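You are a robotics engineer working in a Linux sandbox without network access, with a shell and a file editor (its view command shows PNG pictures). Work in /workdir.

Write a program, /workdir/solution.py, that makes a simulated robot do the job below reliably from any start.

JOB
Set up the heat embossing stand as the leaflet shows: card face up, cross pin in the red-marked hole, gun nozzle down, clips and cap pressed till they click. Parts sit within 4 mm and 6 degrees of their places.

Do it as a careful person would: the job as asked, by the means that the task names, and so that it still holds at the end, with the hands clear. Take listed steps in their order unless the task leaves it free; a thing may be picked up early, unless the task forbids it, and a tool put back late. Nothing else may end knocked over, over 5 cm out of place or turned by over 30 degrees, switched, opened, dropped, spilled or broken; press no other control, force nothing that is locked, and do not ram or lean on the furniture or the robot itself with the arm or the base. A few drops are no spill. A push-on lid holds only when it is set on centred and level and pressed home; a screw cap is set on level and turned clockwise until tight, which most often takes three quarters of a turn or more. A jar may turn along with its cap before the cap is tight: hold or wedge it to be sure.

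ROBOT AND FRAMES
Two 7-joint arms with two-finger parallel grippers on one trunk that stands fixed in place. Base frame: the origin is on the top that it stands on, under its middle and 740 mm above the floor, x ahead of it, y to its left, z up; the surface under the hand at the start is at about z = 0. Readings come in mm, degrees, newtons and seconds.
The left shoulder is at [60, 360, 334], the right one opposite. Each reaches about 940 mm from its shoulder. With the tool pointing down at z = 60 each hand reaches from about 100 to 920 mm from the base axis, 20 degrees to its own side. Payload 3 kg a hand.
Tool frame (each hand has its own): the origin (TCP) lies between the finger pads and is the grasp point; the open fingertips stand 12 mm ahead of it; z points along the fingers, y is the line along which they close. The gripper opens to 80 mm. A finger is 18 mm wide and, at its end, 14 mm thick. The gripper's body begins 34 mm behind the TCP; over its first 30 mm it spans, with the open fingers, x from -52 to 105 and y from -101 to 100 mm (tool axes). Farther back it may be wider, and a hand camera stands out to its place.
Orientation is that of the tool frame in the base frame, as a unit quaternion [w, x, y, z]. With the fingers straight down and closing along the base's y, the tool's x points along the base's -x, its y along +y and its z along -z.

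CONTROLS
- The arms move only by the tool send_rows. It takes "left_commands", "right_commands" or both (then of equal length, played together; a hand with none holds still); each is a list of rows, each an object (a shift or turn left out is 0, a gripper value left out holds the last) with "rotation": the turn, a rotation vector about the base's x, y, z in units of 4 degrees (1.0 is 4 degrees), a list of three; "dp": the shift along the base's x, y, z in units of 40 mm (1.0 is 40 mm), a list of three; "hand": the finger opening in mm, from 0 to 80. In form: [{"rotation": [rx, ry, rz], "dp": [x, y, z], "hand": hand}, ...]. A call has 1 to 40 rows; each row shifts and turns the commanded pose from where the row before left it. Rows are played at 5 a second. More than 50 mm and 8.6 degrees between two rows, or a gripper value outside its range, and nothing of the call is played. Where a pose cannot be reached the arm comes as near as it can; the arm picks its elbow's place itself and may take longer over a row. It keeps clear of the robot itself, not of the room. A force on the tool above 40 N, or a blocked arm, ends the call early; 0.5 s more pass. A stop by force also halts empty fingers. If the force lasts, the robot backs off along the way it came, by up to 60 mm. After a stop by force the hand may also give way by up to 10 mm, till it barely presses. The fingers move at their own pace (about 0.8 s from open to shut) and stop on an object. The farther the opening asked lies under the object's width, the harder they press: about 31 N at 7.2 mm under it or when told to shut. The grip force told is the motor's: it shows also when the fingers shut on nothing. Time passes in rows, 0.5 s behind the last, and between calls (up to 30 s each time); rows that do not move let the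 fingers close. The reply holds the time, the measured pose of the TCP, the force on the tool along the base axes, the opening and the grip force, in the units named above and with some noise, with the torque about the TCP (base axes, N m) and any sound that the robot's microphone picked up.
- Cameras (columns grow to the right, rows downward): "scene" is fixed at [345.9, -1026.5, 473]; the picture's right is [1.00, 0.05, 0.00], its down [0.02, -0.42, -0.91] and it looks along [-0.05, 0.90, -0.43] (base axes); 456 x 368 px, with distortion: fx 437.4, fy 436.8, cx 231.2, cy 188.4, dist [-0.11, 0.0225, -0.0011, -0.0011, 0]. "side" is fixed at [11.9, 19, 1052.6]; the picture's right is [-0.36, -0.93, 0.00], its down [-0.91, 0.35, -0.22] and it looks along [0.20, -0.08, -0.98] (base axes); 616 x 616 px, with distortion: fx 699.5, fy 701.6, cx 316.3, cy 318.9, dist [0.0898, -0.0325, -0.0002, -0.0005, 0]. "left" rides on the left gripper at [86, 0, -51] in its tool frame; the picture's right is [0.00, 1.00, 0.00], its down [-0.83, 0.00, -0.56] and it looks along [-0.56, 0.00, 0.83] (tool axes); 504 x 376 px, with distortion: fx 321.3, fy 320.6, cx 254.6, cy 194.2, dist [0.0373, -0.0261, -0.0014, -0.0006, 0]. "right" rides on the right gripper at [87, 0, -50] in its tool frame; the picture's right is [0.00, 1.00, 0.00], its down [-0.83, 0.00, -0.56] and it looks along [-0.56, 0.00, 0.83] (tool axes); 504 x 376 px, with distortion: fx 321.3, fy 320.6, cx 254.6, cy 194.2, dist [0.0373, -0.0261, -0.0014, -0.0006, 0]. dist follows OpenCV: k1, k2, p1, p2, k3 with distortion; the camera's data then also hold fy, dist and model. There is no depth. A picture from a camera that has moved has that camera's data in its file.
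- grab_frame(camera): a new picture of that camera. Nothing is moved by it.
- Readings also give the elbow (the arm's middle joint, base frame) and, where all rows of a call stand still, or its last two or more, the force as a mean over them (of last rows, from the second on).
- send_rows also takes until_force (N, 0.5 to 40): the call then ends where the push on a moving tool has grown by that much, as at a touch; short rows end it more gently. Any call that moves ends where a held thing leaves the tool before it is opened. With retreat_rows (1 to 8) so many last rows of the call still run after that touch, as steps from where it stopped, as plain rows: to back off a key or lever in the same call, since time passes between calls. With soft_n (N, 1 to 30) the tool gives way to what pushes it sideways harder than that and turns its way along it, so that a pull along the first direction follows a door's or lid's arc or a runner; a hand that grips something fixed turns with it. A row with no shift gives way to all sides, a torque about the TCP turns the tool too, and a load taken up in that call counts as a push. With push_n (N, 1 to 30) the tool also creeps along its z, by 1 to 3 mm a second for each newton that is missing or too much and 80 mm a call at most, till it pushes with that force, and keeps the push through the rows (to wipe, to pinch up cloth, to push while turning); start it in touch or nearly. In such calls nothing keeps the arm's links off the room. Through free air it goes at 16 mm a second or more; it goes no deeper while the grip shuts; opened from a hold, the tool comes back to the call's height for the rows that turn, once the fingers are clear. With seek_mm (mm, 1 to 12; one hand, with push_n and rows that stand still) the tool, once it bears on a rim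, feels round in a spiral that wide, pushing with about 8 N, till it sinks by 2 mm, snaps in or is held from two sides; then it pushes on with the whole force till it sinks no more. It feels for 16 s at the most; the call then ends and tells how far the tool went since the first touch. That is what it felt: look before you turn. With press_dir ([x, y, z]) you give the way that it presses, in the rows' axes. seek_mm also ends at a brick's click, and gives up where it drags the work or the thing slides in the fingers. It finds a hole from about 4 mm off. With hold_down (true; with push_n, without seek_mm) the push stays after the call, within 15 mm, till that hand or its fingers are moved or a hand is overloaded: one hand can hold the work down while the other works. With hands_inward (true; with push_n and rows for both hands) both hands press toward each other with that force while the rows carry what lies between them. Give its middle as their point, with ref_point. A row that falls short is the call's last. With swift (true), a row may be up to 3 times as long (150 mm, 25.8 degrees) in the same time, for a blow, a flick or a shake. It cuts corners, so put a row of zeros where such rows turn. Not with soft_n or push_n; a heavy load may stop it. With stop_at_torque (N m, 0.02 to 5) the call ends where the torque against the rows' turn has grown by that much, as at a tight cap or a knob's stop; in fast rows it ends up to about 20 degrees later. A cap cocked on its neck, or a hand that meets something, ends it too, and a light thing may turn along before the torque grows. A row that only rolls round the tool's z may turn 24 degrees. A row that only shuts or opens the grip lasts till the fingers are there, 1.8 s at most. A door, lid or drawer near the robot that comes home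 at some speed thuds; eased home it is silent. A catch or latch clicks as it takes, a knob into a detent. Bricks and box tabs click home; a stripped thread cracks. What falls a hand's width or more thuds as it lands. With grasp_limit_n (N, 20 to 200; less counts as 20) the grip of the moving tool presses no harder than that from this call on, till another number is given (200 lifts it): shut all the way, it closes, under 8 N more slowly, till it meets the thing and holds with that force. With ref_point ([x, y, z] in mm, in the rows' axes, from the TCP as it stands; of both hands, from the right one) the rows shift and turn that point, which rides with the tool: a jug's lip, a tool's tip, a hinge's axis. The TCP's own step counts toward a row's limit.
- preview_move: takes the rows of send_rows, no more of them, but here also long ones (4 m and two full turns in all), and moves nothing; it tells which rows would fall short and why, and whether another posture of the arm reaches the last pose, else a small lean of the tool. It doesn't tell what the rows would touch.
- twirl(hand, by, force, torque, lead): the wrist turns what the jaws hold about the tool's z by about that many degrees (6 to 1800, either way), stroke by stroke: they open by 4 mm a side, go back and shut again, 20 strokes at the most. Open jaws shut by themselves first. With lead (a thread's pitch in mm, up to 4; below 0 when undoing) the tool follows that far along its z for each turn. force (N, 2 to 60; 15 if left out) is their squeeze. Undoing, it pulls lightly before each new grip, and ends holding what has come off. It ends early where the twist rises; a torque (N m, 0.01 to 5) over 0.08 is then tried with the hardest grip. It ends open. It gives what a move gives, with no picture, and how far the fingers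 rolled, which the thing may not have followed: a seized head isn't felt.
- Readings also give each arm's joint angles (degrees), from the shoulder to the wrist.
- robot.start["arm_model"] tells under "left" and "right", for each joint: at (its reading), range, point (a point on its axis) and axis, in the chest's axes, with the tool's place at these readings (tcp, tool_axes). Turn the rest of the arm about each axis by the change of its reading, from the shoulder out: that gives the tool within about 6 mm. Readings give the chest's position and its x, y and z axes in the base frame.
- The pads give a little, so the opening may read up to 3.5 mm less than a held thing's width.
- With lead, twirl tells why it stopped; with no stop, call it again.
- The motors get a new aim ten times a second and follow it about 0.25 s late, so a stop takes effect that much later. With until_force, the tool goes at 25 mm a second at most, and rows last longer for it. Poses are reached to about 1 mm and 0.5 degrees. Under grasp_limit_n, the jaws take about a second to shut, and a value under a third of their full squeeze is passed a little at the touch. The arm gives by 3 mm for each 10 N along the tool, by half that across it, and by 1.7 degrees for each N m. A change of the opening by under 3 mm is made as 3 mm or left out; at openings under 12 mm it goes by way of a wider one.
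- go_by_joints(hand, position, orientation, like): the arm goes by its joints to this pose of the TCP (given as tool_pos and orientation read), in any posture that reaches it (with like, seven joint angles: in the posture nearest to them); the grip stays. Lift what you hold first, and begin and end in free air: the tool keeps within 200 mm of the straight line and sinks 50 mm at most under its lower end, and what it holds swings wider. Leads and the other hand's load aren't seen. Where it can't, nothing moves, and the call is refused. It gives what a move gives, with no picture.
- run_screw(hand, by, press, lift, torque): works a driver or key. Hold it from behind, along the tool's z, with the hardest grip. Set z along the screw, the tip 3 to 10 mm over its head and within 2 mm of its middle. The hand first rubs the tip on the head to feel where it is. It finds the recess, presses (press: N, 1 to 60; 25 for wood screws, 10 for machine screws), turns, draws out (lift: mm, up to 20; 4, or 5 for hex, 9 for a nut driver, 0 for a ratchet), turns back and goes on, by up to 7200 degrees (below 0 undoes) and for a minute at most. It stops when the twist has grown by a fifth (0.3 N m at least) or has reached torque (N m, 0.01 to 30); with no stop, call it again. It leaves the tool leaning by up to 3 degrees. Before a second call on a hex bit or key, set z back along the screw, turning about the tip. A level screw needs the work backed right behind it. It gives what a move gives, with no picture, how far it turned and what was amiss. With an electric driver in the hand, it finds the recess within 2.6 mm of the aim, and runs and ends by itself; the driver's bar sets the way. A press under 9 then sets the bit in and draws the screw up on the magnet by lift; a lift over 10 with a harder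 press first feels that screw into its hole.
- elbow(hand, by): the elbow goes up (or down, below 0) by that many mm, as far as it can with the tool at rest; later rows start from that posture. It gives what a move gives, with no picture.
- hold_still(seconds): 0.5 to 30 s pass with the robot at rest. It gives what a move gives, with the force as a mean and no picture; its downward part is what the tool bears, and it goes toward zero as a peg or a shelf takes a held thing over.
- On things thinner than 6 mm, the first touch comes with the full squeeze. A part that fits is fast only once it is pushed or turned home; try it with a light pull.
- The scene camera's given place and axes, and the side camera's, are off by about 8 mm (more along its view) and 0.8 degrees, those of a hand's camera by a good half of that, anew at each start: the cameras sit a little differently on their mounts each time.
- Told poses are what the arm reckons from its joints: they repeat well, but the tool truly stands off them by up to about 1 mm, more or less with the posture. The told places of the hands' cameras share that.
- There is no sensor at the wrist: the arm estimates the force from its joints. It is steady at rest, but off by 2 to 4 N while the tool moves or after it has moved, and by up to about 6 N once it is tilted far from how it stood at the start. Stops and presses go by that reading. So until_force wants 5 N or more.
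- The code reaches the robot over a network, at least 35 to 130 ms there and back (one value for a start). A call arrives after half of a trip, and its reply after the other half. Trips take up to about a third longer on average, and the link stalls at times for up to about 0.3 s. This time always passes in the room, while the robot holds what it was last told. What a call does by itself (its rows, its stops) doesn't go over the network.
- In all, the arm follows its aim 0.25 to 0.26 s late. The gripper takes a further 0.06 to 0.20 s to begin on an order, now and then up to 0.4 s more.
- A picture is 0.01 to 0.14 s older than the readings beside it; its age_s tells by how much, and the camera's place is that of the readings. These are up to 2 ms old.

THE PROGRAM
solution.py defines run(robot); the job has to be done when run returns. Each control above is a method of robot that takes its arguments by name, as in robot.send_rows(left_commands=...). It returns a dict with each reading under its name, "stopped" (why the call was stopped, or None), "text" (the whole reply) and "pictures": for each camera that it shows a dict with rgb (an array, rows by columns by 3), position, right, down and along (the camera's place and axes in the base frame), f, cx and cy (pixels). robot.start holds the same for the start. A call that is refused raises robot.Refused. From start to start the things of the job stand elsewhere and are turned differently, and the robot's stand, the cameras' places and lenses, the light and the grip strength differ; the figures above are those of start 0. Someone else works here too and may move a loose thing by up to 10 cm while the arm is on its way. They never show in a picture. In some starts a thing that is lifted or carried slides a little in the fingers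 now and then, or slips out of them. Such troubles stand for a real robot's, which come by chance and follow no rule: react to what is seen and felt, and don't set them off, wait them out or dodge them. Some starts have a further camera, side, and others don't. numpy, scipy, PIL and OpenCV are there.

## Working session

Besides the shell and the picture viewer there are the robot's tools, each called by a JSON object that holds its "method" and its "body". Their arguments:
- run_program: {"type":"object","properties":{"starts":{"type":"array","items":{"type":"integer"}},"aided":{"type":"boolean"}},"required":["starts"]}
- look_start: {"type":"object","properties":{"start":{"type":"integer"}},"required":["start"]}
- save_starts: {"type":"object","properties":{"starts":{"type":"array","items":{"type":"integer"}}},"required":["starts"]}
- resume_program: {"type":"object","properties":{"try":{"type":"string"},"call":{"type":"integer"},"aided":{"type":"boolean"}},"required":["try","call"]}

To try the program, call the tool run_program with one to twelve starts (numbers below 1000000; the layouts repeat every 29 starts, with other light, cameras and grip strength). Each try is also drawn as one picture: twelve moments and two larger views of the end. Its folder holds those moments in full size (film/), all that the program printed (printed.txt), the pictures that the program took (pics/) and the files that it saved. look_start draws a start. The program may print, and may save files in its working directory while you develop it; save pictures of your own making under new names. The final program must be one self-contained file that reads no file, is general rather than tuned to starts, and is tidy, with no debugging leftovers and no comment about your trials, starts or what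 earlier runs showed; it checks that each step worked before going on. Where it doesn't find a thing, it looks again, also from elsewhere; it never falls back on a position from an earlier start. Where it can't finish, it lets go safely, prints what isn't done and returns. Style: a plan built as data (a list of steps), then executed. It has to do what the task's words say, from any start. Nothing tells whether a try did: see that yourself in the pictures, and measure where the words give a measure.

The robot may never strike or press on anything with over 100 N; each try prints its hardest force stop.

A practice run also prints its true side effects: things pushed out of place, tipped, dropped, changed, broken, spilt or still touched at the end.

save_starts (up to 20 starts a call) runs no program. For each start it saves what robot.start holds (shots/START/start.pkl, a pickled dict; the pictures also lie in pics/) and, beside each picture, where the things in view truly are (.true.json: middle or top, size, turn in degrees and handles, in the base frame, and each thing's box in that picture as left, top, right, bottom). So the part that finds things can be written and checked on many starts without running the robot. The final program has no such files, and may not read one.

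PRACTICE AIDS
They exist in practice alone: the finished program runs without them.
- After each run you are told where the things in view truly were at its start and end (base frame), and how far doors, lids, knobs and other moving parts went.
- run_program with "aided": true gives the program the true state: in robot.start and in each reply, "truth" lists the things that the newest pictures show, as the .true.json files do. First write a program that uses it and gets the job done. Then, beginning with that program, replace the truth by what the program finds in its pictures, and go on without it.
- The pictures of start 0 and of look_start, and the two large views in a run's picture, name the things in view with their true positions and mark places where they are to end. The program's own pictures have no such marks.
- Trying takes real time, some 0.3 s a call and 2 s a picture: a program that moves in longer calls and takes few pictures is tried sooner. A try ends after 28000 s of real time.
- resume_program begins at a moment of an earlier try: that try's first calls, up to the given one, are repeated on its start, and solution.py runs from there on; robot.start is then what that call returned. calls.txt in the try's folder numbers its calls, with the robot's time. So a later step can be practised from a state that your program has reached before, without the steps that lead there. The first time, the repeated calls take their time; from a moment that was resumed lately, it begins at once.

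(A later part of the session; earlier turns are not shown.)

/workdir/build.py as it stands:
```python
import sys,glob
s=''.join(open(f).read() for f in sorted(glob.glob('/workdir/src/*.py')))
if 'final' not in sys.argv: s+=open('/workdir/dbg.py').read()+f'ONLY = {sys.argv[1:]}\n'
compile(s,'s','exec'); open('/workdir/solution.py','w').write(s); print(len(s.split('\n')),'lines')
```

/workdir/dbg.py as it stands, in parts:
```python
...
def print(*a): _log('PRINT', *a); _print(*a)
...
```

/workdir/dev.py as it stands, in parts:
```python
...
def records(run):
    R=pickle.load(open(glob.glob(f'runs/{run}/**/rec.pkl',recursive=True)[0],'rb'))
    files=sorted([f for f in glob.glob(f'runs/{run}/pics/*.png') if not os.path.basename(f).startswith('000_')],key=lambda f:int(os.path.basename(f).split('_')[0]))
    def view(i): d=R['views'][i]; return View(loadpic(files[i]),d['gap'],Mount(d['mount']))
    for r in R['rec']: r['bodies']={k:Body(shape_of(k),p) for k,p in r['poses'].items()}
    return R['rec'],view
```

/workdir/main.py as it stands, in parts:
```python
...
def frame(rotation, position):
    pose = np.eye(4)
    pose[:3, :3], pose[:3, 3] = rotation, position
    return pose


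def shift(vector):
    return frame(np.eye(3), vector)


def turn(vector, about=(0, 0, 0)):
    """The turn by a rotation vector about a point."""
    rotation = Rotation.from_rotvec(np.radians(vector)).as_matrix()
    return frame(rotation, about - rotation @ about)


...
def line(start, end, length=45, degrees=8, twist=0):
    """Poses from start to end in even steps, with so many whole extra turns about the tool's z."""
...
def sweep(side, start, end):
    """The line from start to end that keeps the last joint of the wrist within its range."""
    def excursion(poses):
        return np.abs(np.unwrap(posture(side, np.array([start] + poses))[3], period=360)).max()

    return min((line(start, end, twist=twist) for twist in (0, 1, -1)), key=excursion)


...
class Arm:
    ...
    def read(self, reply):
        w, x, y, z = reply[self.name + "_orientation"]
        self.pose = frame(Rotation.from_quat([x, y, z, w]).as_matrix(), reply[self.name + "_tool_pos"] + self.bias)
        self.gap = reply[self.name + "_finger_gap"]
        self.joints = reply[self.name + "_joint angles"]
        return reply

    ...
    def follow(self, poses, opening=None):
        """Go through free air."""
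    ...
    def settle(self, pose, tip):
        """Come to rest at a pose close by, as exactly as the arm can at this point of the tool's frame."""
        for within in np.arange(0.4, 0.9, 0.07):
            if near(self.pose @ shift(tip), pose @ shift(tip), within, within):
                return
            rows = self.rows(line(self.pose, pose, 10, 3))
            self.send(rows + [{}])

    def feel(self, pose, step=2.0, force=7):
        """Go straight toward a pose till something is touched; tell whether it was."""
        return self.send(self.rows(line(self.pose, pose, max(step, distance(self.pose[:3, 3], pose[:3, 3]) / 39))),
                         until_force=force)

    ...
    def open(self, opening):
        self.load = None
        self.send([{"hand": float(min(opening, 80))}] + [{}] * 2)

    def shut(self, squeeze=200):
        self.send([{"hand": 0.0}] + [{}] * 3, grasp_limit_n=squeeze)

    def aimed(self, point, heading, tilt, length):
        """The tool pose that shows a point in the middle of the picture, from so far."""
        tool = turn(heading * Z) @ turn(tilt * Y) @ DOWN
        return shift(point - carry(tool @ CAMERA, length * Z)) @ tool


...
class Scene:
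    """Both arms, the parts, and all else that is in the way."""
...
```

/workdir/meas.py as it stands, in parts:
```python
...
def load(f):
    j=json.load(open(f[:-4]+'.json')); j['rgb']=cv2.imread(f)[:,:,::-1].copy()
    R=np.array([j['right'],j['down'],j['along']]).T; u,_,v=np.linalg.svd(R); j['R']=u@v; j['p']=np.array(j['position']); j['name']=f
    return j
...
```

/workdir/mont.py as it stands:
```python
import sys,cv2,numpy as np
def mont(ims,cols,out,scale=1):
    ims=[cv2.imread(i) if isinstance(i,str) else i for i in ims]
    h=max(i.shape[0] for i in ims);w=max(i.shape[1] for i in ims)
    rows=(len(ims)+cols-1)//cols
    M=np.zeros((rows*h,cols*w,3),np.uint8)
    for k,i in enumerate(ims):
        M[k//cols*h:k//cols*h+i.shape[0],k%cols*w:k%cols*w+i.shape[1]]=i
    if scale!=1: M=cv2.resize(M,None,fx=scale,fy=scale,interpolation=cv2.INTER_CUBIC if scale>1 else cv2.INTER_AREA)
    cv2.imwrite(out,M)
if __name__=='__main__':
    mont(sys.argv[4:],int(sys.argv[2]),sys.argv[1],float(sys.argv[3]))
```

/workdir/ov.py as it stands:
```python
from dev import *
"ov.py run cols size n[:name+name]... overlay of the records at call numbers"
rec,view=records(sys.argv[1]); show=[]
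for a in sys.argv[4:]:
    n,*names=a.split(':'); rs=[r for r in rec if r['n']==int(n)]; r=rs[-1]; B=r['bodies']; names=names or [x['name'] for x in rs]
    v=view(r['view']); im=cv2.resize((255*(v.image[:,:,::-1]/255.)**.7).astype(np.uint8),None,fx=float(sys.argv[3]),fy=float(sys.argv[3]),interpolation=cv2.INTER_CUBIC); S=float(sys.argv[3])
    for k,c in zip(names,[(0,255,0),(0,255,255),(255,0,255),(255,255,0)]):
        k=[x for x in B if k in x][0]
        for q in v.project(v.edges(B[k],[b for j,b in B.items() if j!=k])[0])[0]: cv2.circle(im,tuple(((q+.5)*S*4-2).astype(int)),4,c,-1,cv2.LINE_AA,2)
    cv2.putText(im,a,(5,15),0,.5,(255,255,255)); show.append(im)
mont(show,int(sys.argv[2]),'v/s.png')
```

{"method": "resume_program", "body": {"try": "022_start2", "call": 412, "aided": true}}

```text
start 2: the program ran to its end; ended at 843 s after 28 calls; force stops 0; side effects: none; picture: runs/024_start2/film.png
truly, at the start (base frame, mm): gold powder pot middle [302.0, -46.0, 28.0], turned -70.0 degrees; copper powder pot middle [181.0, -44.0, 19.0], turned -38.0 degrees; silver powder pot middle [235.0, -126.0, 28.0], turned 143.0 degrees; white tile middle [513.0, 240.0, 13.0], turned 54.0 degrees; powdered card middle [380.0, 205.0, 20.0], turned -90.0 degrees; square column middle [490.0, 85.0, 88.0], turned -90.0 degrees; cross pin middle [405.0, -288.0, 18.0], turned 152.0 degrees; holder arm middle [372.0, 95.0, 25.0], turned -90.0 degrees; cordless heat gun middle [496.0, -360.0, 32.0], turned -180.0 degrees; red clip middle [208.0, 236.0, 14.0], turned 13.0 degrees; red clip middle [293.0, 189.0, 18.0], turned -14.0 degrees; column cap middle [211.0, 15.0, 13.0], turned 1.0 degrees; heat stand leaflet middle [685.0, -142.0, 133.0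], turned -90.0 degrees; stand base middle [430.0, -100.0, 31.0], turned -90.0 degrees; purple project board middle [385.0, -100.0, 16.0], turned -90.0 degrees; napkin middle [431.0, 461.0, 27.0], its own corners [[329.0, 567.0, 45.0], [367.0, 430.0, 0.0], [522.0, 365.0, 8.0], [581.0, 446.0, 15.0]], 23% lying open
truly, at the end (base frame, mm): gold powder pot middle [381.0, -186.0, 42.0], turned -71.0 degrees; copper powder pot middle [431.0, -186.0, 42.0], turned -88.0 degrees; silver powder pot middle [480.0, -186.0, 42.0], turned 133.0 degrees; white tile middle [402.0, -65.0, 27.0], turned 90.0 degrees; powdered card middle [402.0, -65.0, 33.0], turned -90.0 degrees; square column middle [476.0, -65.0, 102.0], turned -90.0 degrees; cross pin middle [476.0, -70.0, 110.0], turned -177.0 degrees; holder arm middle [432.0, -65.0, 126.0], turned -90.0 degrees; cordless heat gun middle [397.0, -65.0, 175.0], turned -56.0 degrees; red clip middle [402.0, -12.0, 44.0], turned -30.0 degrees; red clip middle [402.0, -118.0, 44.0], turned -43.0 degrees; column cap middle [473.0, -65.0, 181.0], turned -120.0 degrees; stand base middle [430.0, -100.0, 31.0], turned -90.0 degrees; purple project board middle [385.0, -100.0, 16.0], turned -90.0 degrees; heat stand leaflet middle [685.0, -142.0, 133.0], turned -90.0 degrees
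open 839.9 None None [396.8, -61.0, 185.2] [0.412, 0.574, -0.496, 0.504] [-0.1, -1.4, -3.9] [-0.43, 0.03, 0.26] 49.3
[('e column', [476.0, -65.0, 102.0], 2, -90.0), ('ross pin', [476.0, -70.0, 110.0], 90, -177.0), ('lder arm', [432.0, -65.0, 126.0], 4, -90.0), ('heat gun', [397.0, -65.0, 175.0], 4, -56.0), ('lumn cap', [474.0, -65.0, 181.0], 2, -120.0)]
[('e column', [476.0, -65.0, 102.0], 2, -90.0), ('ross pin', [476.0, -70.0, 110.0], 90, -177.0), ('lder arm', [432.0, -65.0, 126.0], 4, -90.0), ('heat gun', [397.0, -65.0, 175.0], 4, -56.0), ('lumn cap', [474.0, -65.0, 181.0], 2, -120.0)]
[('e column', [476.0, -65.0, 102.0], 2, -90.0), ('ross pin', [476.0, -70.0, 110.0], 90, -177.0), ('lder arm', [432.0, -65.0, 126.0], 4, -90.0), ('heat gun', [397.0, -65.0, 175.0], 4, -56.0), ('lumn cap', [474.0, -65.0, 181.0], 2, -120.0)]
open 841.4 None None [396.8, -61.0, 185.2] [0.411, 0.575, -0.496, 0.505] [0.3, -1.2, -4.3] [-0.43, 0.04, 0.25] 52.1
[('e column', [476.0, -65.0, 102.0], 2, -90.0), ('ross pin', [476.0, -70.0, 110.0], 90, -177.0), ('lder arm', [432.0, -65.0, 126.0], 4, -90.0), ('heat gun', [397.0, -65.0, 175.0], 4, -56.0), ('lumn cap', [473.0, -65.0, 181.0], 2, -120.0)]
[('e column', [476.0, -65.0, 102.0], 2, -90.0), ('ross pin', [476.0, -70.0, 110.0], 90, -177.0), ('lder arm', [432.0, -65.0, 126.0], 4, -90.0), ('heat gun', [397.0, -65.0, 175.0], 4, -56.0), ('lumn cap', [473.0, -65.0, 181.0], 2, -120.0)]
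[('e column', [476.0, -65.0, 102.0], 2, -90.0), ('ross pin', [476.0, -70.0, 110.0], 90, -177.0), ('lder arm', [432.0, -65.0, 126.0], 4, -90.0), ('heat gun', [397.0, -65.0, 175.0], 4, -56.0), ('lumn cap', [473.0, -65.0, 181.0], 2, -120.0)]
open 842.9 None None [396.8, -61.0, 185.1] [0.412, 0.574, -0.496, 0.504] [0.3, -1.3, -4.1] [-0.42, 0.02, 0.27] 55.2
[('e column', [476.0, -65.0, 102.0], 2, -90.0), ('ross pin', [476.0, -70.0, 110.0], 90, -177.0), ('lder arm', [432.0, -65.0, 126.0], 4, -90.0), ('heat gun', [397.0, -65.0, 175.0], 4, -56.0), ('lumn cap', [473.0, -65.0, 181.0], 2, -120.0)]
[('e column', [476.0, -65.0, 102.0], 2, -90.0), ('ross pin', [476.0, -70.0, 110.0], 90, -177.0), ('lder arm', [432.0, -65.0, 126.0], 4, -90.0), ('heat gun', [397.0, -65.0, 175.0], 4, -56.0), ('lumn cap', [473.0, -65.0, 181.0], 2, -120.0)]
[('e column', [476.0, -65.0, 102.0], 2, -90.0), ('ross pin', [476.0, -70.0, 110.0], 90, -177.0), ('lder arm', [432.0, -65.0, 126.0], 4, -90.0), ('heat gun', [397.0, -65.0, 175.0], 4, -56.0), ('lumn cap', [473.0, -65.0, 181.0], 2, -120.0)]
```

```bash
cd /workdir && cat > solution.py <<'E'
import numpy as np
def state(robot):
    T = {t['name'].split()[-1]: t for t in robot.grab_frame(camera='scene')['truth']}
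    return T
def run(robot):
    rng = np.random.default_rng(1)
    d = np.array([0.031, 0, -0.9995])
    r = robot.send_rows(right_commands=[dict(dp=(d*54/28/40).tolist())]*28, until_force=7)
    home = np.array(r['right_tool_pos'])
    out = ''
    for mode in ['gentle'] * 25 + ['direct'] * 25:
        y0 = state(robot)['gun']['yaw']
        if mode == 'gentle':
            robot.send_rows(right_commands=[dict(hand=46.0), {}])
            robot.send_rows(right_commands=[dict(hand=49.0), {}])
        r = robot.send_rows(right_commands=[dict(hand=55.0), {}, {}])
        T = state(robot)
        out += f"{mode[0]}{T['pin']['centre'][1]:.0f}/{(T['gun']['yaw'] - y0 + 180) % 360 - 180:.0f} "
        if T['arm']['centre'][2] < 120: break
        r = robot.send_rows(right_commands=[dict(hand=0.0), {}, {}, {}])
        r = robot.send_rows(right_commands=[dict(dp=((home - 10 * d + [*rng.uniform(-.7, .7, 2), 0] - r['right_tool_pos']) / 40).tolist()), {}])
        r = robot.send_rows(right_commands=[dict(dp=(d*2/40).tolist())]*6, until_force=7)
    print(out)
E
```

```text
(no output)
```

{"method": "resume_program", "body": {"try": "022_start2", "call": 412, "aided": true}}

```text
start 2: the program ran to its end; ended at 1195 s after 351 calls; force stops 0; side effects: stand gun is still touched; picture: runs/025_start2/film.png
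truly, at the start (base frame, mm): gold powder pot middle [302.0, -46.0, 28.0], turned -70.0 degrees; copper powder pot middle [181.0, -44.0, 19.0], turned -38.0 degrees; silver powder pot middle [235.0, -126.0, 28.0], turned 143.0 degrees; white tile middle [513.0, 240.0, 13.0], turned 54.0 degrees; powdered card middle [380.0, 205.0, 20.0], turned -90.0 degrees; square column middle [490.0, 85.0, 88.0], turned -90.0 degrees; cross pin middle [405.0, -288.0, 18.0], turned 152.0 degrees; holder arm middle [372.0, 95.0, 25.0], turned -90.0 degrees; cordless heat gun middle [496.0, -360.0, 32.0], turned -180.0 degrees; red clip middle [208.0, 236.0, 14.0], turned 13.0 degrees; red clip middle [293.0, 189.0, 18.0], turned -14.0 degrees; column cap middle [211.0, 15.0, 13.0], turned 1.0 degrees; heat stand leaflet middle [685.0, -142.0, 133.0], turned -90.0 degrees; stand base middle [430.0, -100.0, 31.0], turned -90.0 degrees; purple project board middle [385.0, -100.0, 16.0], turned -90.0 degrees; napkin middle [431.0, 461.0, 27.0], its own corners [[329.0, 567.0, 45.0], [367.0, 430.0, 0.0], [522.0, 365.0, 8.0], [581.0, 446.0, 15.0]], 23% lying open
truly, at the end (base frame, mm): gold powder pot middle [381.0, -188.0, 42.0], turned -71.0 degrees; copper powder pot middle [432.0, -188.0, 42.0], turned -89.0 degrees; silver powder pot middle [482.0, -189.0, 42.0], turned 132.0 degrees; white tile middle [404.0, -67.0, 27.0], turned 90.0 degrees; powdered card middle [403.0, -67.0, 33.0], turned -90.0 degrees; square column middle [478.0, -70.0, 102.0], turned -90.0 degrees; cross pin middle [478.0, -74.0, 110.0], turned 174.0 degrees; holder arm middle [433.0, -71.0, 126.0], turned -89.0 degrees; cordless heat gun middle [403.0, -93.0, 181.0], turned 162.0 degrees; red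 clip middle [404.0, -14.0, 44.0], turned -30.0 degrees; red clip middle [403.0, -120.0, 44.0], turned -44.0 degrees; column cap middle [475.0, -73.0, 182.0], turned -120.0 degrees; stand base middle [431.0, -102.0, 31.0], turned -90.0 degrees; purple project board middle [386.0, -102.0, 16.0], turned -90.0 degrees; heat stand leaflet middle [685.0, -142.0, 133.0], turned -90.0 degrees
g-71/-128 g-71/-2 g-71/-2 g-71/-1 g-71/-1 g-71/-1 g-72/-1 g-72/-1 g-72/-1 g-72/-1 g-72/-1 g-72/-1 g-72/-1 g-72/-1 g-72/-1 g-72/-1 g-72/-1 g-72/-1 g-72/-1 g-72/-1 g-72/-1 g-72/-1 g-72/-1 g-72/-1 g-72/-1 d-72/-1 d-72/-1 d-72/-1 d-72/-1 d-72/-1 d-73/-2 d-73/-1 d-73/0 d-73/-1 d-72/-1 d-73/-1 d-73/-1 d-73/-1 d-73/-1 d-73/-1 d-73/-1 d-73/-1 d-73/-1 d-73/-1 d-73/-1 d-73/-1 d-73/-1 d-73/-1 d-73/-1 d-73/-2
```

```bash
cd /workdir && head -14 runs/024_start2/printed.txt | cut -c1-330; ls runs/024_start2/pics | head -30; python3 - <<'E'
from dev import *
ims=[cv2.imread(f) for f in sorted(glob.glob('runs/024_start2/pics/*right.png'),key=lambda f:int(os.path.basename(f).split('_')[0]))]
ims=ims[-4:-1]+[cv2.imread(sorted(glob.glob('runs/025_start2/film/*'))[-1])]
mont([cv2.resize(i,(504,376)) for i in ims],4,'v/s.png')
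E
```

```text
feel 829.6 None None [397.0, -61.3, 185.3] [0.411, 0.575, -0.496, 0.505] [-1.5, -1.0, -1.1] [-0.33, 0.03, 0.28] 45.9
[('e column', [476.0, -65.0, 102.0], 2, -90.0), ('ross pin', [476.0, -71.0, 110.0], 90, 178.0), ('lder arm', [432.0, -65.0, 126.0], 4, -90.0), ('heat gun', [398.0, -65.0, 175.0], 2, -72.0), ('lumn cap', [473.0, -66.0, 181.0], 2, -120.0)]
[('e column', [476.0, -65.0, 102.0], 2, -90.0), ('ross pin', [476.0, -71.0, 110.0], 90, 180.0), ('lder arm', [432.0, -65.0, 126.0], 4, -90.0), ('heat gun', [398.0, -65.0, 175.0], 2, -72.0), ('lumn cap', [474.0, -66.0, 181.0], 2, -120.0)]
[('e column', [476.0, -65.0, 102.0], 2, -90.0), ('ross pin', [476.0, -71.0, 110.0], 90, -180.0), ('lder arm', [432.0, -65.0, 126.0], 4, -90.0), ('heat gun', [398.0, -65.0, 175.0], 2, -72.0), ('lumn cap', [474.0, -65.0, 181.0], 2, -120.0)]
[('e column', [476.0, -65.0, 102.0], 2, -90.0), ('ross pin', [476.0, -71.0, 110.0], 90, -179.0), ('lder arm', [432.0, -65.0, 126.0], 4, -90.0), ('heat gun', [398.0, -65.0, 175.0], 2, -72.0), ('lumn cap', [474.0, -65.0, 181.0], 2, -120.0)]
open 838.4 None None [396.5, -61.0, 185.1] [0.412, 0.574, -0.496, 0.504] [-1.4, -1.1, -2.8] [-0.37, 0.09, 0.22] 46.2
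[('e column', [476.0, -65.0, 102.0], 2, -90.0), ('ross pin', [476.0, -70.0, 110.0], 90, -177.0), ('lder arm', [432.0, -65.0, 126.0], 3, -90.0), ('heat gun', [398.0, -65.0, 175.0], 3, -56.0), ('lumn cap', [474.0, -65.0, 181.0], 2, -120.0)]
[('e column', [477.0, -65.0, 102.0], 1, -90.0), ('ross pin', [477.0, -70.0, 110.0], 90, -177.0), ('lder arm', [432.0, -65.0, 126.0], 3, -90.0), ('heat gun', [398.0, -65.0, 175.0], 3, -56.0), ('lumn cap', [475.0, -65.0, 181.0], 1, -120.0)]
[('e column', [476.0, -65.0, 102.0], 2, -90.0), ('ross pin', [476.0, -70.0, 110.0], 90, -177.0), ('lder arm', [432.0, -65.0, 126.0], 3, -90.0), ('heat gun', [398.0, -65.0, 175.0], 3, -56.0), ('lumn cap', [474.0, -65.0, 181.0], 2, -120.0)]
open 839.9 None None [396.8, -61.0, 185.2] [0.412, 0.574, -0.496, 0.504] [-0.1, -1.4, -3.9] [-0.43, 0.03, 0.26] 49.3
[('e column', [476.0, -65.0, 102.0], 2, -90.0), ('ross pin', [476.0, -70.0, 110.0], 90, -177.0), ('lder arm', [432.0, -65.0, 126.0], 4, -90.0), ('heat gun', [397.0, -65.0, 175.0], 4, -56.0), ('lumn cap', [474.0, -65.0, 181.0], 2, -120.0)]
[('e column', [476.0, -65.0, 102.0], 2, -90.0), ('ross pin', [476.0, -70.0, 110.0], 90, -177.0), ('lder arm', [432.0, -65.0, 126.0], 4, -90.0), ('heat gun', [397.0, -65.0, 175.0], 4, -56.0), ('lumn cap', [474.0, -65.0, 181.0], 2, -120.0)]
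[('e column', [476.0, -65.0, 102.0], 2, -90.0), ('ross pin', [476.0, -70.0, 110.0], 90, -177.0), ('lder arm', [432.0, -65.0, 126.0], 4, -90.0), ('heat gun', [397.0, -65.0, 175.0], 4, -56.0), ('lumn cap', [474.0, -65.0, 181.0], 2, -120.0)]
open 841.4 None None [396.8, -61.0, 185.2] [0.411, 0.575, -0.496, 0.505] [0.3, -1.2, -4.3] [-0.43, 0.04, 0.25] 52.1
462_scene.json
462_scene.png
464_scene.json
464_scene.png
466_scene.json
466_scene.png
468_scene.json
468_scene.png
470_scene.json
470_scene.png
471_scene.json
471_scene.png
472_right.json
472_right.png
473_scene.json
473_scene.png
475_scene.json
475_scene.png
476_scene.json
476_scene.png
477_right.json
477_right.png
478_scene.json
478_scene.png
480_scene.json
480_scene.png
481_scene.json
481_scene.png
482_right.json
482_right.png
```

```bash
cd /workdir && python3 - <<'E'
from dev import *
for run in ('019_start1','022_start2','022_start4','022_start10'):
    rec,view=records(run); print(run); last=None
    i0=[i for i,r in enumerate(rec) if r['name']=='gun' and r['tag']=='load'][0]
    for r in rec[i0-1:i0+9]:
        T={t['name'].split()[-1]:t for t in r['truth']}
        s=' '.join(f"{k} {T[k]['centre']} t{T[k]['tilt']} y{T[k]['yaw']}" for k in ('gun','pin') if k in T)
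        if s!=last: print('  ',r['n'],r['tag'],s)
        last=s
E
python3 ov.py 022_start10 3 1.2 414:gun 425:gun 436:gun:holder
```

```text
019_start1
   316 refine gun [496.0, -359.0, 32.0] t90 y-180.0 pin [478.0, -71.0, 110.0] t90 y2.0
   326 load gun [402.0, -66.0, 224.0] t0 y-80.0 pin [478.0, -71.0, 110.0] t90 y2.0
   333 track gun [397.0, -59.0, 175.0] t4 y-91.0 pin [477.0, -69.0, 110.0] t88 y-7.0
022_start2
   397 refine gun [496.0, -360.0, 32.0] t90 y-180.0 pin [476.0, -70.0, 110.0] t90 y-180.0
   408 load gun [394.0, -65.0, 225.0] t3 y-72.0 pin [476.0, -70.0, 110.0] t90 y-180.0
   417 track gun [403.0, -69.0, 129.0] t0 y-12.0 pin [516.0, -173.0, 18.0] t91 y-1.0
022_start4
   379 refine gun [495.0, -310.0, 32.0] t90 y-180.0 pin [477.0, -19.0, 110.0] t90 y-180.0
   390 load gun [395.0, -14.0, 225.0] t3 y-52.0 pin [477.0, -19.0, 110.0] t90 y180.0
   400 track gun [397.0, -14.0, 175.0] t4 y-52.0 pin [476.0, -19.0, 110.0] t90 y-180.0
022_start10
   414 refine gun [496.0, -360.0, 32.0] t90 y-180.0 pin [477.0, -70.0, 110.0] t90 y180.0
   425 load gun [399.0, -66.0, 225.0] t2 y-71.0 pin [477.0, -70.0, 110.0] t90 y180.0
   436 track gun [397.0, -64.0, 175.0] t4 y-74.0 pin [476.0, -70.0, 110.0] t90 y-178.0
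```

View /workdir/v/s.png

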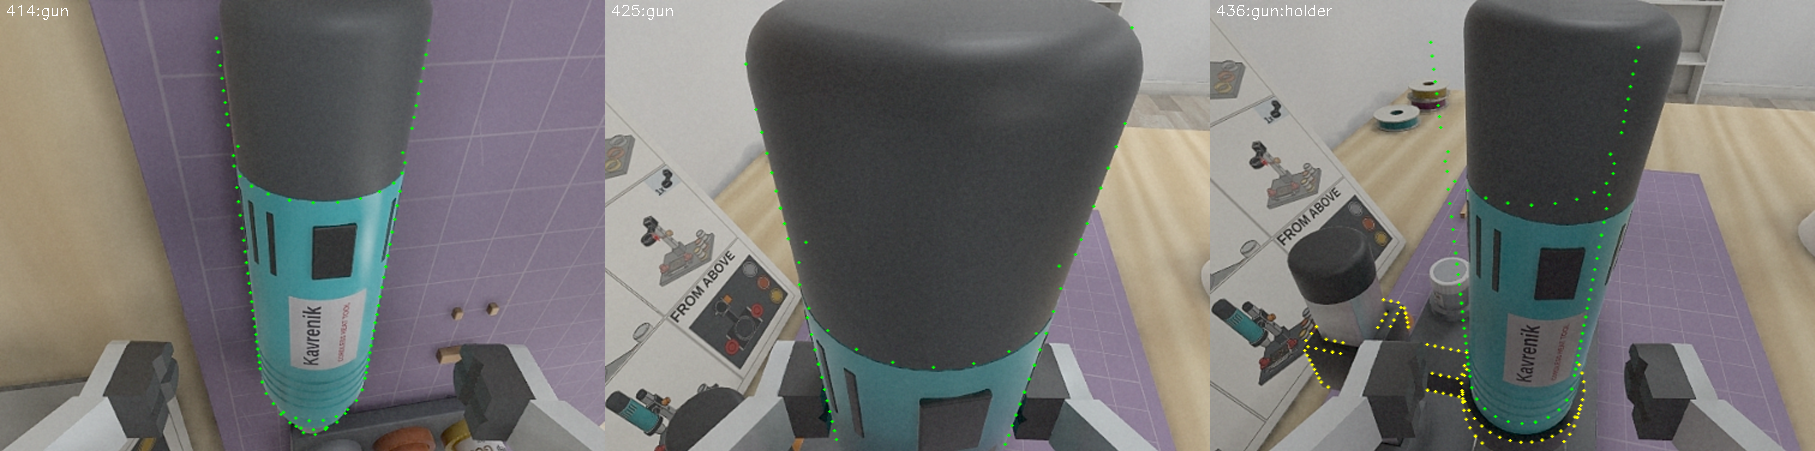

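```bash
cd /workdir && python3 build.py final && cat >> solution.py <<'E'


def run(robot):
    def state():
        return {t['name'].split()[-1]: t for t in robot.grab_frame(camera='scene')['truth']}
    r = robot.start
    class A(Arm):
        def view(self, reply): pass
    arm = A(robot, 'right')
    d = np.array([0.031, 0, -0.9995])
    home = shift(52 * d) @ arm.pose
    pivot = np.array([400, -65, 124.])
    home = turn(-1.8 * Y, pivot) @ home
    out = ''
    for tx, ty in [(0, 0)] + [(x, y) for y in (2, 3, 1, -1, -2) for x in (0, 1.5, -1.5)] * 2:
        goal = turn([tx, ty, 0], pivot) @ home
        arm.settle(shift(-12 * d) @ goal, 0 * Z)
        arm.feel(shift(2 * d) @ goal)
        T0 = state()
        arm.open(55)
        T = state()
        out += f"({tx},{ty}):{T['pin']['centre'][1]:.0f}/t{T0['gun']['tilt']}/{(T['gun']['yaw'] - T0['gun']['yaw'] + 180) % 360 - 180:.0f} "
        if T['arm']['centre'][2] < 120: break
        arm.settle(home, 0 * Z)
        arm.shut()
    print(out)
E
```

```text
1731 lines
```

{"method": "resume_program", "body": {"try": "022_start2", "call": 412, "aided": true}}

```text
start 2: the program ran to its end; ended at 880 s after 54 calls; force stops 0; side effects: none; picture: runs/026_start2/film.png
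truly, at the start (base frame, mm): gold powder pot middle [302.0, -46.0, 28.0], turned -70.0 degrees; copper powder pot middle [181.0, -44.0, 19.0], turned -38.0 degrees; silver powder pot middle [235.0, -126.0, 28.0], turned 143.0 degrees; white tile middle [513.0, 240.0, 13.0], turned 54.0 degrees; powdered card middle [380.0, 205.0, 20.0], turned -90.0 degrees; square column middle [490.0, 85.0, 88.0], turned -90.0 degrees; cross pin middle [405.0, -288.0, 18.0], turned 152.0 degrees; holder arm middle [372.0, 95.0, 25.0], turned -90.0 degrees; cordless heat gun middle [496.0, -360.0, 32.0], turned -180.0 degrees; red clip middle [208.0, 236.0, 14.0], turned 13.0 degrees; red clip middle [293.0, 189.0, 18.0], turned -14.0 degrees; column cap middle [211.0, 15.0, 13.0], turned 1.0 degrees; heat stand leaflet middle [685.0, -142.0, 133.0], turned -90.0 degrees; stand base middle [430.0, -100.0, 31.0], turned -90.0 degrees; purple project board middle [385.0, -100.0, 16.0], turned -90.0 degrees; napkin middle [431.0, 461.0, 27.0], its own corners [[329.0, 567.0, 45.0], [367.0, 430.0, 0.0], [522.0, 365.0, 8.0], [581.0, 446.0, 15.0]], 23% lying open
truly, at the end (base frame, mm): gold powder pot middle [381.0, -186.0, 42.0], turned -71.0 degrees; copper powder pot middle [431.0, -186.0, 42.0], turned -88.0 degrees; silver powder pot middle [481.0, -186.0, 42.0], turned 129.0 degrees; white tile middle [403.0, -65.0, 27.0], turned 90.0 degrees; powdered card middle [402.0, -65.0, 32.0], turned -90.0 degrees; square column middle [477.0, -67.0, 102.0], turned -90.0 degrees; cross pin middle [463.0, -102.0, 31.0], turned 112.0 degrees; holder arm middle [434.0, -66.0, 68.0], turned -90.0 degrees; cordless heat gun middle [403.0, -91.0, 125.0], turned -19.0 degrees; red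 clip middle [403.0, -118.0, 44.0], turned -43.0 degrees; column cap middle [474.0, -69.0, 182.0], turned -120.0 degrees; stand base middle [431.0, -100.0, 31.0], turned -90.0 degrees; purple project board middle [385.0, -100.0, 16.0], turned -90.0 degrees; heat stand leaflet middle [685.0, -142.0, 133.0], turned -90.0 degrees
(0,0):-71/t4/0 (0,2):-71/t2/157 (1.5,2):-71/t2/-25 (-1.5,2):-71/t2/9 (0,3):-102/t23/0
```

```bash
cd /workdir && python3 - <<'E'
s=open('solution.py').read()
s=s.replace("[(0, 0)] + [(x, y) for y in (2, 3, 1, -1, -2) for x in (0, 1.5, -1.5)] * 2","[(x, y) for y in (0, -0.7, -1.4, 0.7, -2.2, -3, 1.3) for x in (0, 0.8, -0.8, 1.6, -1.6)]")
open('solution.py','w').write(s)
E
```

```text
(no output)
```

{"method": "resume_program", "body": {"try": "022_start2", "call": 412, "aided": true}}

```text
start 2: the program ran to its end; ended at 1009 s after 177 calls; force stops 0; side effects: none; picture: runs/027_start2/film.png
truly, at the start (base frame, mm): gold powder pot middle [302.0, -46.0, 28.0], turned -70.0 degrees; copper powder pot middle [181.0, -44.0, 19.0], turned -38.0 degrees; silver powder pot middle [235.0, -126.0, 28.0], turned 143.0 degrees; white tile middle [513.0, 240.0, 13.0], turned 54.0 degrees; powdered card middle [380.0, 205.0, 20.0], turned -90.0 degrees; square column middle [490.0, 85.0, 88.0], turned -90.0 degrees; cross pin middle [405.0, -288.0, 18.0], turned 152.0 degrees; holder arm middle [372.0, 95.0, 25.0], turned -90.0 degrees; cordless heat gun middle [496.0, -360.0, 32.0], turned -180.0 degrees; red clip middle [208.0, 236.0, 14.0], turned 13.0 degrees; red clip middle [293.0, 189.0, 18.0], turned -14.0 degrees; column cap middle [211.0, 15.0, 13.0], turned 1.0 degrees; heat stand leaflet middle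 [685.0, -142.0, 133.0], turned -90.0 degrees; stand base middle [430.0, -100.0, 31.0], turned -90.0 degrees; purple project board middle [385.0, -100.0, 16.0], turned -90.0 degrees; napkin middle [431.0, 461.0, 27.0], its own corners [[329.0, 567.0, 45.0], [367.0, 430.0, 0.0], [522.0, 365.0, 8.0], [581.0, 446.0, 15.0]], 23% lying open
truly, at the end (base frame, mm): gold powder pot middle [381.0, -186.0, 42.0], turned -71.0 degrees; copper powder pot middle [430.0, -186.0, 42.0], turned -88.0 degrees; silver powder pot middle [480.0, -186.0, 42.0], turned 133.0 degrees; white tile middle [402.0, -65.0, 27.0], turned 90.0 degrees; powdered card middle [402.0, -65.0, 32.0], turned -90.0 degrees; square column middle [479.0, -65.0, 102.0], turned -90.0 degrees; cross pin middle [554.0, -166.0, 14.0], turned 116.0 degrees; holder arm middle [435.0, -66.0, 69.0], turned -89.0 degrees; cordless heat gun middle [401.0, -79.0, 129.0], turned 145.0 degrees; red clip middle [402.0, -118.0, 44.0], turned -44.0 degrees; column cap middle [479.0, -65.0, 181.0], turned -120.0 degrees; stand base middle [430.0, -100.0, 31.0], turned -90.0 degrees; purple project board middle [385.0, -100.0, 16.0], turned -90.0 degrees; heat stand leaflet middle [685.0, -142.0, 133.0], turned -90.0 degrees
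(0,0):-71/t4/0 (0.8,0):-71/t4/1 (-0.8,0):-71/t4/0 (1.6,0):-71/t4/0 (-1.6,0):-71/t4/0 (0,-0.7):-71/t5/0 (0.8,-0.7):-71/t4/0 (-0.8,-0.7):-71/t4/1 (1.6,-0.7):-71/t4/0 (-1.6,-0.7):-71/t4/0 (0,-1.4):-71/t5/0 (0.8,-1.4):-71/t5/0 (-0.8,-1.4):-71/t5/0 (1.6,-1.4):-71/t4/0 (-1.6,-1.4):-71/t5/0 (0,0.7):-74/t3/6 (0.8,0.7):-162/t3/-149
```

```bash
cd /workdir && grep -B7 -A6 "forearm" runs/022_start9/log.txt | cut -c1-200; echo; grep -B5 -A3 "fell short" runs/022_start4/log.txt | cut -c1-200; echo; grep -E "leg|shut|refine" runs/022_start7/log.txt | tail -42 | cut -c1-130; tail -5 runs/022_start1/log.txt | cut -c1-200; python3 -c "
import pickle; s=pickle.load(open('/workdir/shots/0/start.pkl','rb')); print(s['arm_model']['left'])"
```

```text
[237 391] settle [0.3 0.1 0.3] [70. 54. -15. 84. 9. 26. 15.] [630. 8. 26. 22.]
[238 394] feel touch [0.1 -0.4 2.9] F [1.6, -0.7, 2.3] gap 33.9
[238 394] short 0.9
[242 399] track base e[1.1 -0.1 -0.5] lean 0.0/0 yaw -0.1/-90 0.81 |
[242 399] refine silver pot e[0.7 -0.6 0.5] lean 1.0/0 0.81 1
[242 399] confirm silver pot e[0.5 -0.4 0.6] lean 0.7/0 0.80
[242 399] leg column right [491. -15. 145.] tilt 0 cam -90 -> [479. -165. 159.] tilt 0 cam -90 0.1s
[244 405] send_rows the left forearm leant on something, up to 34 N =
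[244 405] send_rows hardest press of base, trunk or arm so far = 32 N
[244 405] STOPPED stopped in row 19 (left hand): the arm was blocked (forearm on something outside); the commanded pose is now the measured one
[244 405] PRINT Trying again, as the left arm was stopped on its way.
[244 405] leg column right [491. -15. 145.] tilt 0 cam -90 -> [479. -165. 159.] tilt 0 cam -90 0.1s
[246 407] send_rows hardest press of base, trunk or arm so far = 32 N
[250 412] send_rows hardest press of base, trunk or arm so far = 32 N
[251 414] send_rows hardest press of base, trunk or arm so far = 32 N
[252 414] refine column e[0.5 -0. -0.2] lean 0.0/0 yaw 0.2/-90 0.63 13

[187 349] feel touch [0.2 -0.5 3.5] F [1.3, 1.7, 1.8] gap 32.8
[187 349] short 1.5
[189 354] send_rows left hand out of reach, approached as far as the arm can = row 4 (row 4: the arm would meet the robot's body; short by 9.0 mm and 0.0 degrees)
[190 355] send_rows left hand out of reach, approached as far as the arm can = row 1 (row 1: the arm would meet the robot's body; short by 9.0 mm and 0.0 degrees)
[192 358] send_rows left hand out of reach, approached as far as the arm can = row 1 (row 1: the arm would meet the robot's body; short by 9.0 mm and 0.0 degrees)
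[192 358] PRINT Trying again, as the left arm fell short.
[192 358] leg copper pot right [201. 34. 31.] tilt 12 cam -70 -> [431. -136. 54.] tilt 12 cam -130 0.6s
[200 371] refine copper pot e[-0.3 -1.4 -0.2] lean 0.0/0 0.82 13
[200 371] leg copper pot right [202. 35. 31.] tilt 12 cam -70 -> [431. -136. 54.] tilt 12 cam -130 0.6s

[199 358] refine gold pot e[0.8 0.8 0.6] lean 0.0/0 0.88 1
[199 358] leg copper pot left [196. -84. 31.] tilt 0 cam 60 -> [431. -235. 54.] tilt 0 cam 50 0.6s
[205 364] refine copper pot e[1.5 0.9 0.6] lean 0.0/0 0.81 1
[205 364] leg copper pot left [199. -82. 32.] tilt 0 cam 60 -> [431. -235. 54.] tilt 0 cam 50 0.6s
[212 375] shut 34.1 [50. 25. 18. 141. -28. 16. -27.] [385. 0. 14. -47.]
[222 389] refine copper pot e[2. 1. 0.9] lean 0.0/0 0.88 1
[222 389] leg silver pot left [245. -241. 40.] tilt 12 cam 50 -> [481. -235. 54.] tilt 12 cam 130 0.6s
[228 396] refine silver pot e[-0.1 -0.5 -0.2] lean 0.0/0 0.38 13
[228 396] leg silver pot left [245. -240. 40.] tilt 12 cam 50 -> [481. -235. 54.] tilt 12 cam 130 0.5s
[234 405] shut 34.1 [43. 43. 28. 112. -19. 25. -49.] [527. 13. 25. -67.]
[244 420] refine silver pot e[0.3 1.8 0.5] lean 0.0/0 0.83 1
[244 420] leg column left [489. 35. 145.] tilt 0 cam 90 -> [479. -114. 159.] tilt 0 cam 90 0.1s
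[250 426] refine column e[0.2 0.2 -0.2] lean 0.0/0 yaw -3.5/-90 0.57 13
[250 426] leg column left [490. 35. 145.] tilt 0 cam 87 -> [479. -114. 159.] tilt 0 cam 90 0.1s
[256 436] shut 19.9 [21. 16. 16. 130. -8. 35. -50.] [450. 0. 36. -56.]
[271 489] refine column e[0.9 0.2 -0.4] lean 0.0/0 yaw 0.5/-90 0.68 1
[271 489] leg pin left [404. -358. 27.] tilt 10 cam 89 -> [509. 171. 27.] tilt 10 cam 135 STAGE 1.6s
[277 497] refine pin e[0.6 0.6 -0. ] lean 90.0/91 0.65 1
[277 497] leg pin right [406. -357. 27.] tilt 0 cam -90 -> [507. 169. 27.] tilt 10 cam -45 STAGE 1.8s
[285 512] refine pin e[-0. -0.1 -0. ] lean 90.0/91 0.67 2
[285 512] leg pin left [404. -358. 27.] tilt 10 cam 89 -> [509. 171. 27.] tilt 10 cam 135 STAGE 1.6s
[293 528] refine pin e[0.5 0.2 -0. ] lean 90.0/91 0.59 3
[293 528] leg pin right [406. -358. 27.] tilt 0 cam -91 -> [507. 169. 27.] tilt 10 cam -45 STAGE 1.7s
[301 544] refine pin e[-0. -0.2 -0. ] lean 90.0/91 0.59 4
[301 544] leg pin left [404. -358. 27.] tilt 10 cam 89 -> [509. 171. 27.] tilt 10 cam 135 STAGE 1.7s
[309 558] refine pin e[0.6 0.1 -0. ] lean 90.0/91 0.61 5
[309 558] leg pin right [406. -358. 27.] tilt 0 cam -90 -> [507. 169. 27.] tilt 10 cam -45 STAGE 1.5s
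[317 572] refine pin e[-0.4 -0.4 -0. ] lean 90.0/91 0.69 1
[317 572] leg pin left [404. -358. 27.] tilt 10 cam 90 -> [509. 171. 27.] tilt 10 cam 135 STAGE 1.6s
[325 588] refine pin e[-0. -0.2 -0. ] lean 90.0/91 0.46 2
[325 588] leg pin left [404. -358. 27.] tilt 10 cam 89 -> [509. 171. 27.] tilt 10 cam 135 STAGE 1.6s
[331 598] shut 16.3 [59. 71. 13. 52. -26. 55. -13.] [700. 10. 53. -21.]
[341 614] refine pin e[-1.2 -1. -0.1] lean 90.0/91 0.41 1
[341 614] leg pin left [512. 171. 25.] tilt 26 cam 141 -> [476. -143. 116.] tilt 35 cam 102 0.4s
[347 621] refine pin e[-1. -1. -0.1] lean 90.0/91 0.43 2
[347 621] leg pin left [512. 171. 25.] tilt 26 cam 141 -> [476. -143. 116.] tilt 35 cam 102 0.4s
[354 631] shut 16.6 [28. 34. -4. 118. -5. 53. -11.] [506. 7. 54. -11.]
[367 654] refine pin e[1.4 1.2 -1.1] lean 95.0/93 0.75 1
[367 654] leg holder left [383. 45. 26.] tilt 20 cam 0 -> [448. -114. 130.] tilt 20 cam 0 0.1s
[373 662] refine holder e[0.4 0.4 -0. ] lean 0.0/0 yaw 0.1/-90 0.79 1
[373 662] leg holder left [385. 45. 26.] tilt 20 cam 0 -> [448. -114. 130.] tilt 20 cam 0 0.1s
[380 673] shut 13.2 [39. 25. 0. 140. -90. 12. -53.] [344. 28. -2. -111.]
[390 763] track base e[0.9 1. -0.7] lean 0.1/0 yaw 0.1/-90 0.00 | holder e[0.1 0.1 0.8] lean 1.8/3 yaw 0.1/-90 0.00 | column e[0.8 1.2 -0.5] lean 1.8/2 yaw 0.1/-90 0.00 |
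[392 766] settle [0.1 -0.2 0.1] [26. 44. 43. 102. -58. 138. -13.] [572. 42. 123. -17.]
[393 773] feel touch [0.7 0. 2.9] F [-0.8, -1.4, -2.2] gap 45.8
[393 773] short -1.1
[397 778] track base e[1. 1. -0.7] lean 0.1/0 yaw 0.0/-90 0.48 | holder e[-0.3 0.7 0.4] lean 2.2/4 yaw -0.5/-90 0.60 | column e[0.4 1.2 -0.5] lean 2.4/2 yaw -0.1/-90 0.43 |
{'at': [35.73, 0.93, 4.23, 116.6, -0.13, 62.39, 40.06], 'range': [[-164.0, 164.0], [-99.0, 99.0], [-164.0, 164.0], [6.0, 174.0], [-164.0, 164.0], [-33.0, 179.0], [-209.0, 119.0]], 'point': [[60.0, 360.0, 0.0], [60.0, 360.0, 0.0], [64.2, 357.0, 316.0], [127.4, 304.0, 314.7], [417.5, 60.7, 210.3], [417.5, 60.7, 210.3], [485.1, 4.1, 103.5]], 'axis': [[0.0, 0.0, -1.0], [0.584, 0.8117, 0.0], [-0.0132, 0.0095, -0.9999], [0.6423, 0.7664, -0.0012], [-0.6793, 0.57, 0.4622], [0.6431, 0.7658, 0.0008], [-0.0016, 0.0003, 1.0]], 'slides': [False, False, False, False, False, False, False], 'tcp': [485.3, 4.0, 3.5], 'tool_axes': [[-1.0, -0.0006, -0.0016], [-0.0006, 1.0, -0.0003], [0.0016, -0.0003, -1.0]]}
```

```bash
cd /workdir && ls runs/022_start10 runs/022_start9; tail -32 runs/022_start10/calls.txt | tr '\n' ';' | cut -c1-600; python3 - <<'E'
from dev import *
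ims=[]
for s in (9,10,4):
    for f in sorted(glob.glob(f'shots/{s}/pics/*scene.png'))+sorted(glob.glob(f'shots/{s}/pics/*side.png')): print(f); ims.append(cv2.resize(cv2.imread(f),(560,452)))
fs=sorted(glob.glob('runs/022_start10/pics/*left.png'),key=lambda f:int(os.path.basename(f).split('_')[0]))
for f in fs[-12:]: j=json.load(open(f[:-4]+'.json')); print(f[-12:],np.round(j['position']),np.round(j['along'],2),np.round(j['right'],2))
mont(ims,3,'v/s.png')
E
```

```text
runs/022_start10:
calls.txt
film
film.png
log.txt
pics
printed.txt
rec.pkl
solution.py

runs/022_start9:
log.txt
pics
printed.txt
solution.py
725 1172.1 s send_rows;726 1172.4 s grab_frame;727 1172.7 s preview_move;728 1175.9 s send_rows;729 1176.2 s preview_move;730 1179.7 s send_rows;731 1180.9 s send_rows;732 1181.2 s grab_frame;733 1181.8 s preview_move;734 1185.4 s send_rows;735 1186.6 s send_rows;736 1186.9 s grab_frame;737 1187.4 s preview_move;738 1193.2 s send_rows;739 1194.4 s send_rows;740 1194.7 s grab_frame;741 1197.8 s preview_move;742 1200.8 s send_rows;743 1202.0 s send_rows;744 1202.3 s grab_frame;745 1202.7 s preview_move;746 1205.1 s send_rows;747 1206.3 s send_rows;748 1206.7 s grab_frame;749 1207.0 s preview_mov
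shots/9/pics/000_scene.png
shots/9/pics/000_side.png
shots/10/pics/000_scene.png
shots/10/pics/000_side.png
shots/4/pics/000_scene.png
shots/4/pics/000_side.png
727_left.png [239.  99. 399.] [ 0.01  0.   -1.  ] [-0.  1.  0.]
731_left.png [260. 300. 400.] [ 0.01  0.   -1.  ] [-0.  1.  0.]
760_left.png [401. 100. 307.] [-0.   -0.49 -0.87] [ 1. -0.  0.]
772_left.png [399. 290. 400.] [ 0.25 -0.   -0.97] [ 0.  1. -0.]
776_left.png [400.  60. 400.] [ 0.25 -0.   -0.97] [ 0.  1. -0.]
780_left.png [240. 100. 400.] [ 0. -0. -1.] [-0.  1. -0.]
786_left.png [400.  99. 308.] [ 0.   -0.49 -0.87] [1. 0. 0.]
790_left.png [566. -67. 307.] [-0.49  0.   -0.87] [-0. -1. -0.]
794_left.png [235. -66. 307.] [ 0.49  0.   -0.87] [-0.  1. -0.]
799_left.png [399. 290. 401.] [ 0.25 -0.   -0.97] [-0.  1. -0.]
803_left.png [400.  59. 399.] [ 0.25  0.   -0.97] [0. 1. 0.]
807_left.png [240. 101. 400.] [ 0. -0. -1.] [-0.  1. -0.]
```

View /workdir/v/s.png

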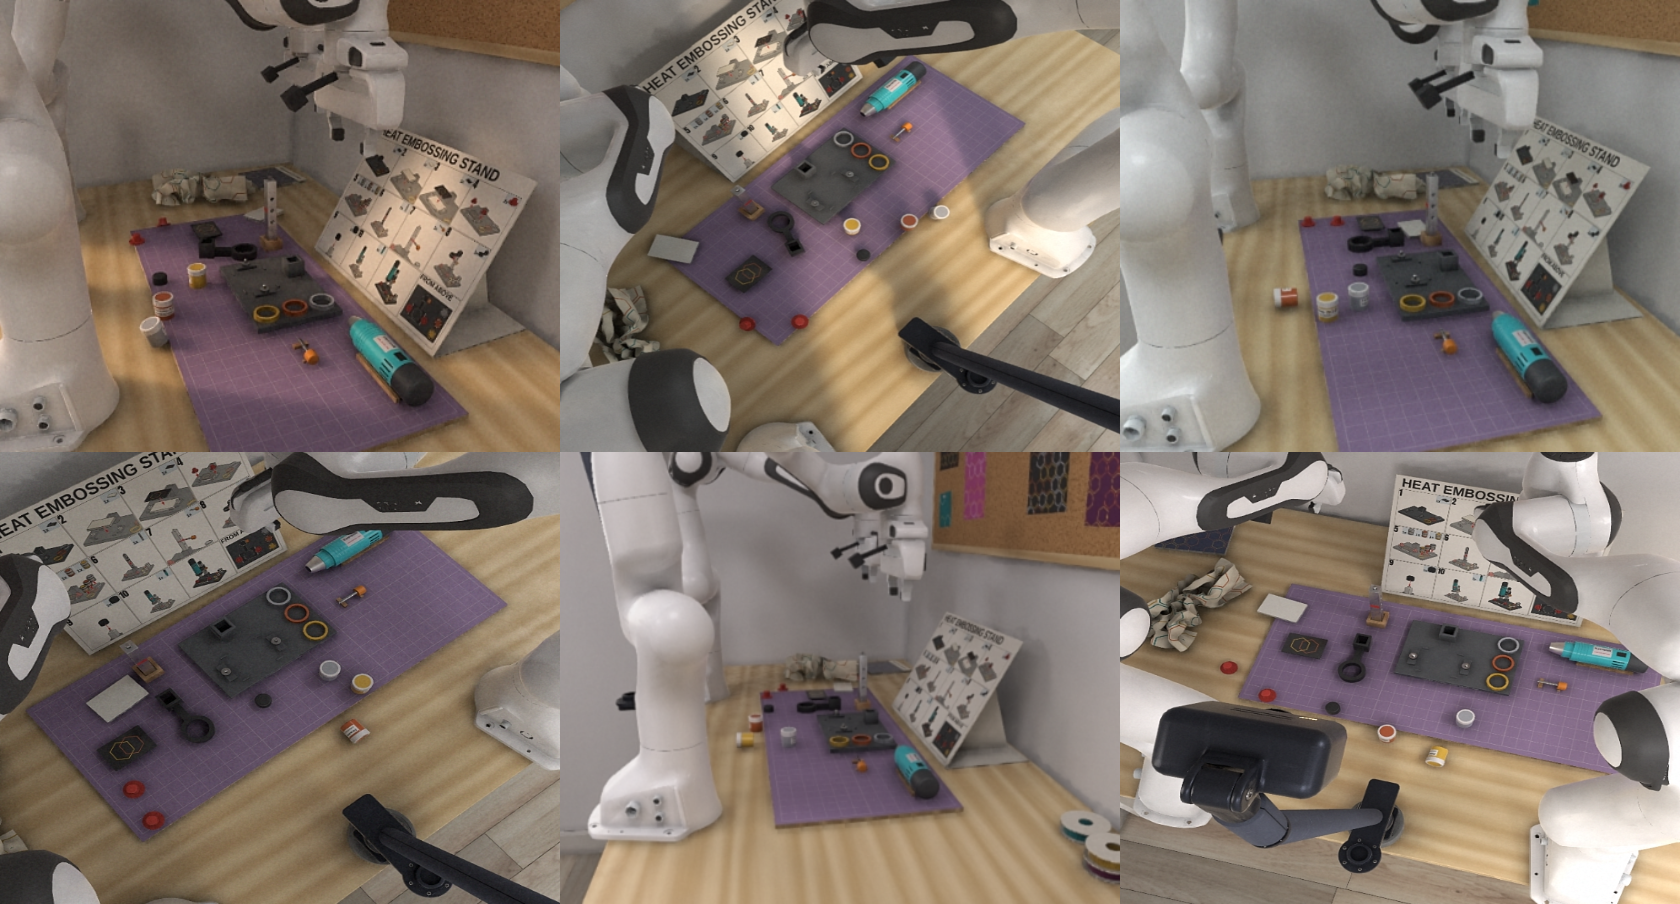

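```bash
cd /workdir && python3 build.py final && cat >> solution.py <<'E'


def run(robot):
    scene = Scene(robot)
    arm, right = scene.arms
    right.follow(line(right.pose, right.parking))
    def swivel(r):
        e = np.array(r['left_elbow']); return f"e{e.round()} j{np.round(r['left_joint angles'])}"
    def goto(pose, tag, chunk=40):
        rows = arm.rows(sweep(1, arm.pose, pose)); ys = []
        for k in range(0, len(rows), chunk):
            r = arm.read(robot.send_rows(left_commands=rows[k:k + chunk])); ys.append(round(r['left_elbow'][1]))
            if r['stopped']: print('STOP', r['stopped'][:80]); break
        print(tag, swivel(r), ys if chunk < 40 else '')
    def up():
        t = arm.robot.hold_still(seconds=0.5)['t']
        r = arm.read(robot.elbow(hand='left', by=300)); print('   up', swivel(r), round(r['t'] - t, 1), r['text'][:0], [k for k in r if k not in robot.start])
    far = frame((turn(130 * Z) @ DOWN)[:3, :3], [480, -285, 230])
    for k, fix in enumerate((False, False, True)):
        for x, y, tilt in OVERVIEW['left']:
            goto(arm.aimed([x, y, 400], 0, tilt, 0), f'ov {x} {y}')
        if fix: up()
        goto(far, 'far')
        if fix: up()
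        goto(arm.parking, 'park', 3)
        if fix: up()
E
```

```text
1731 lines
```

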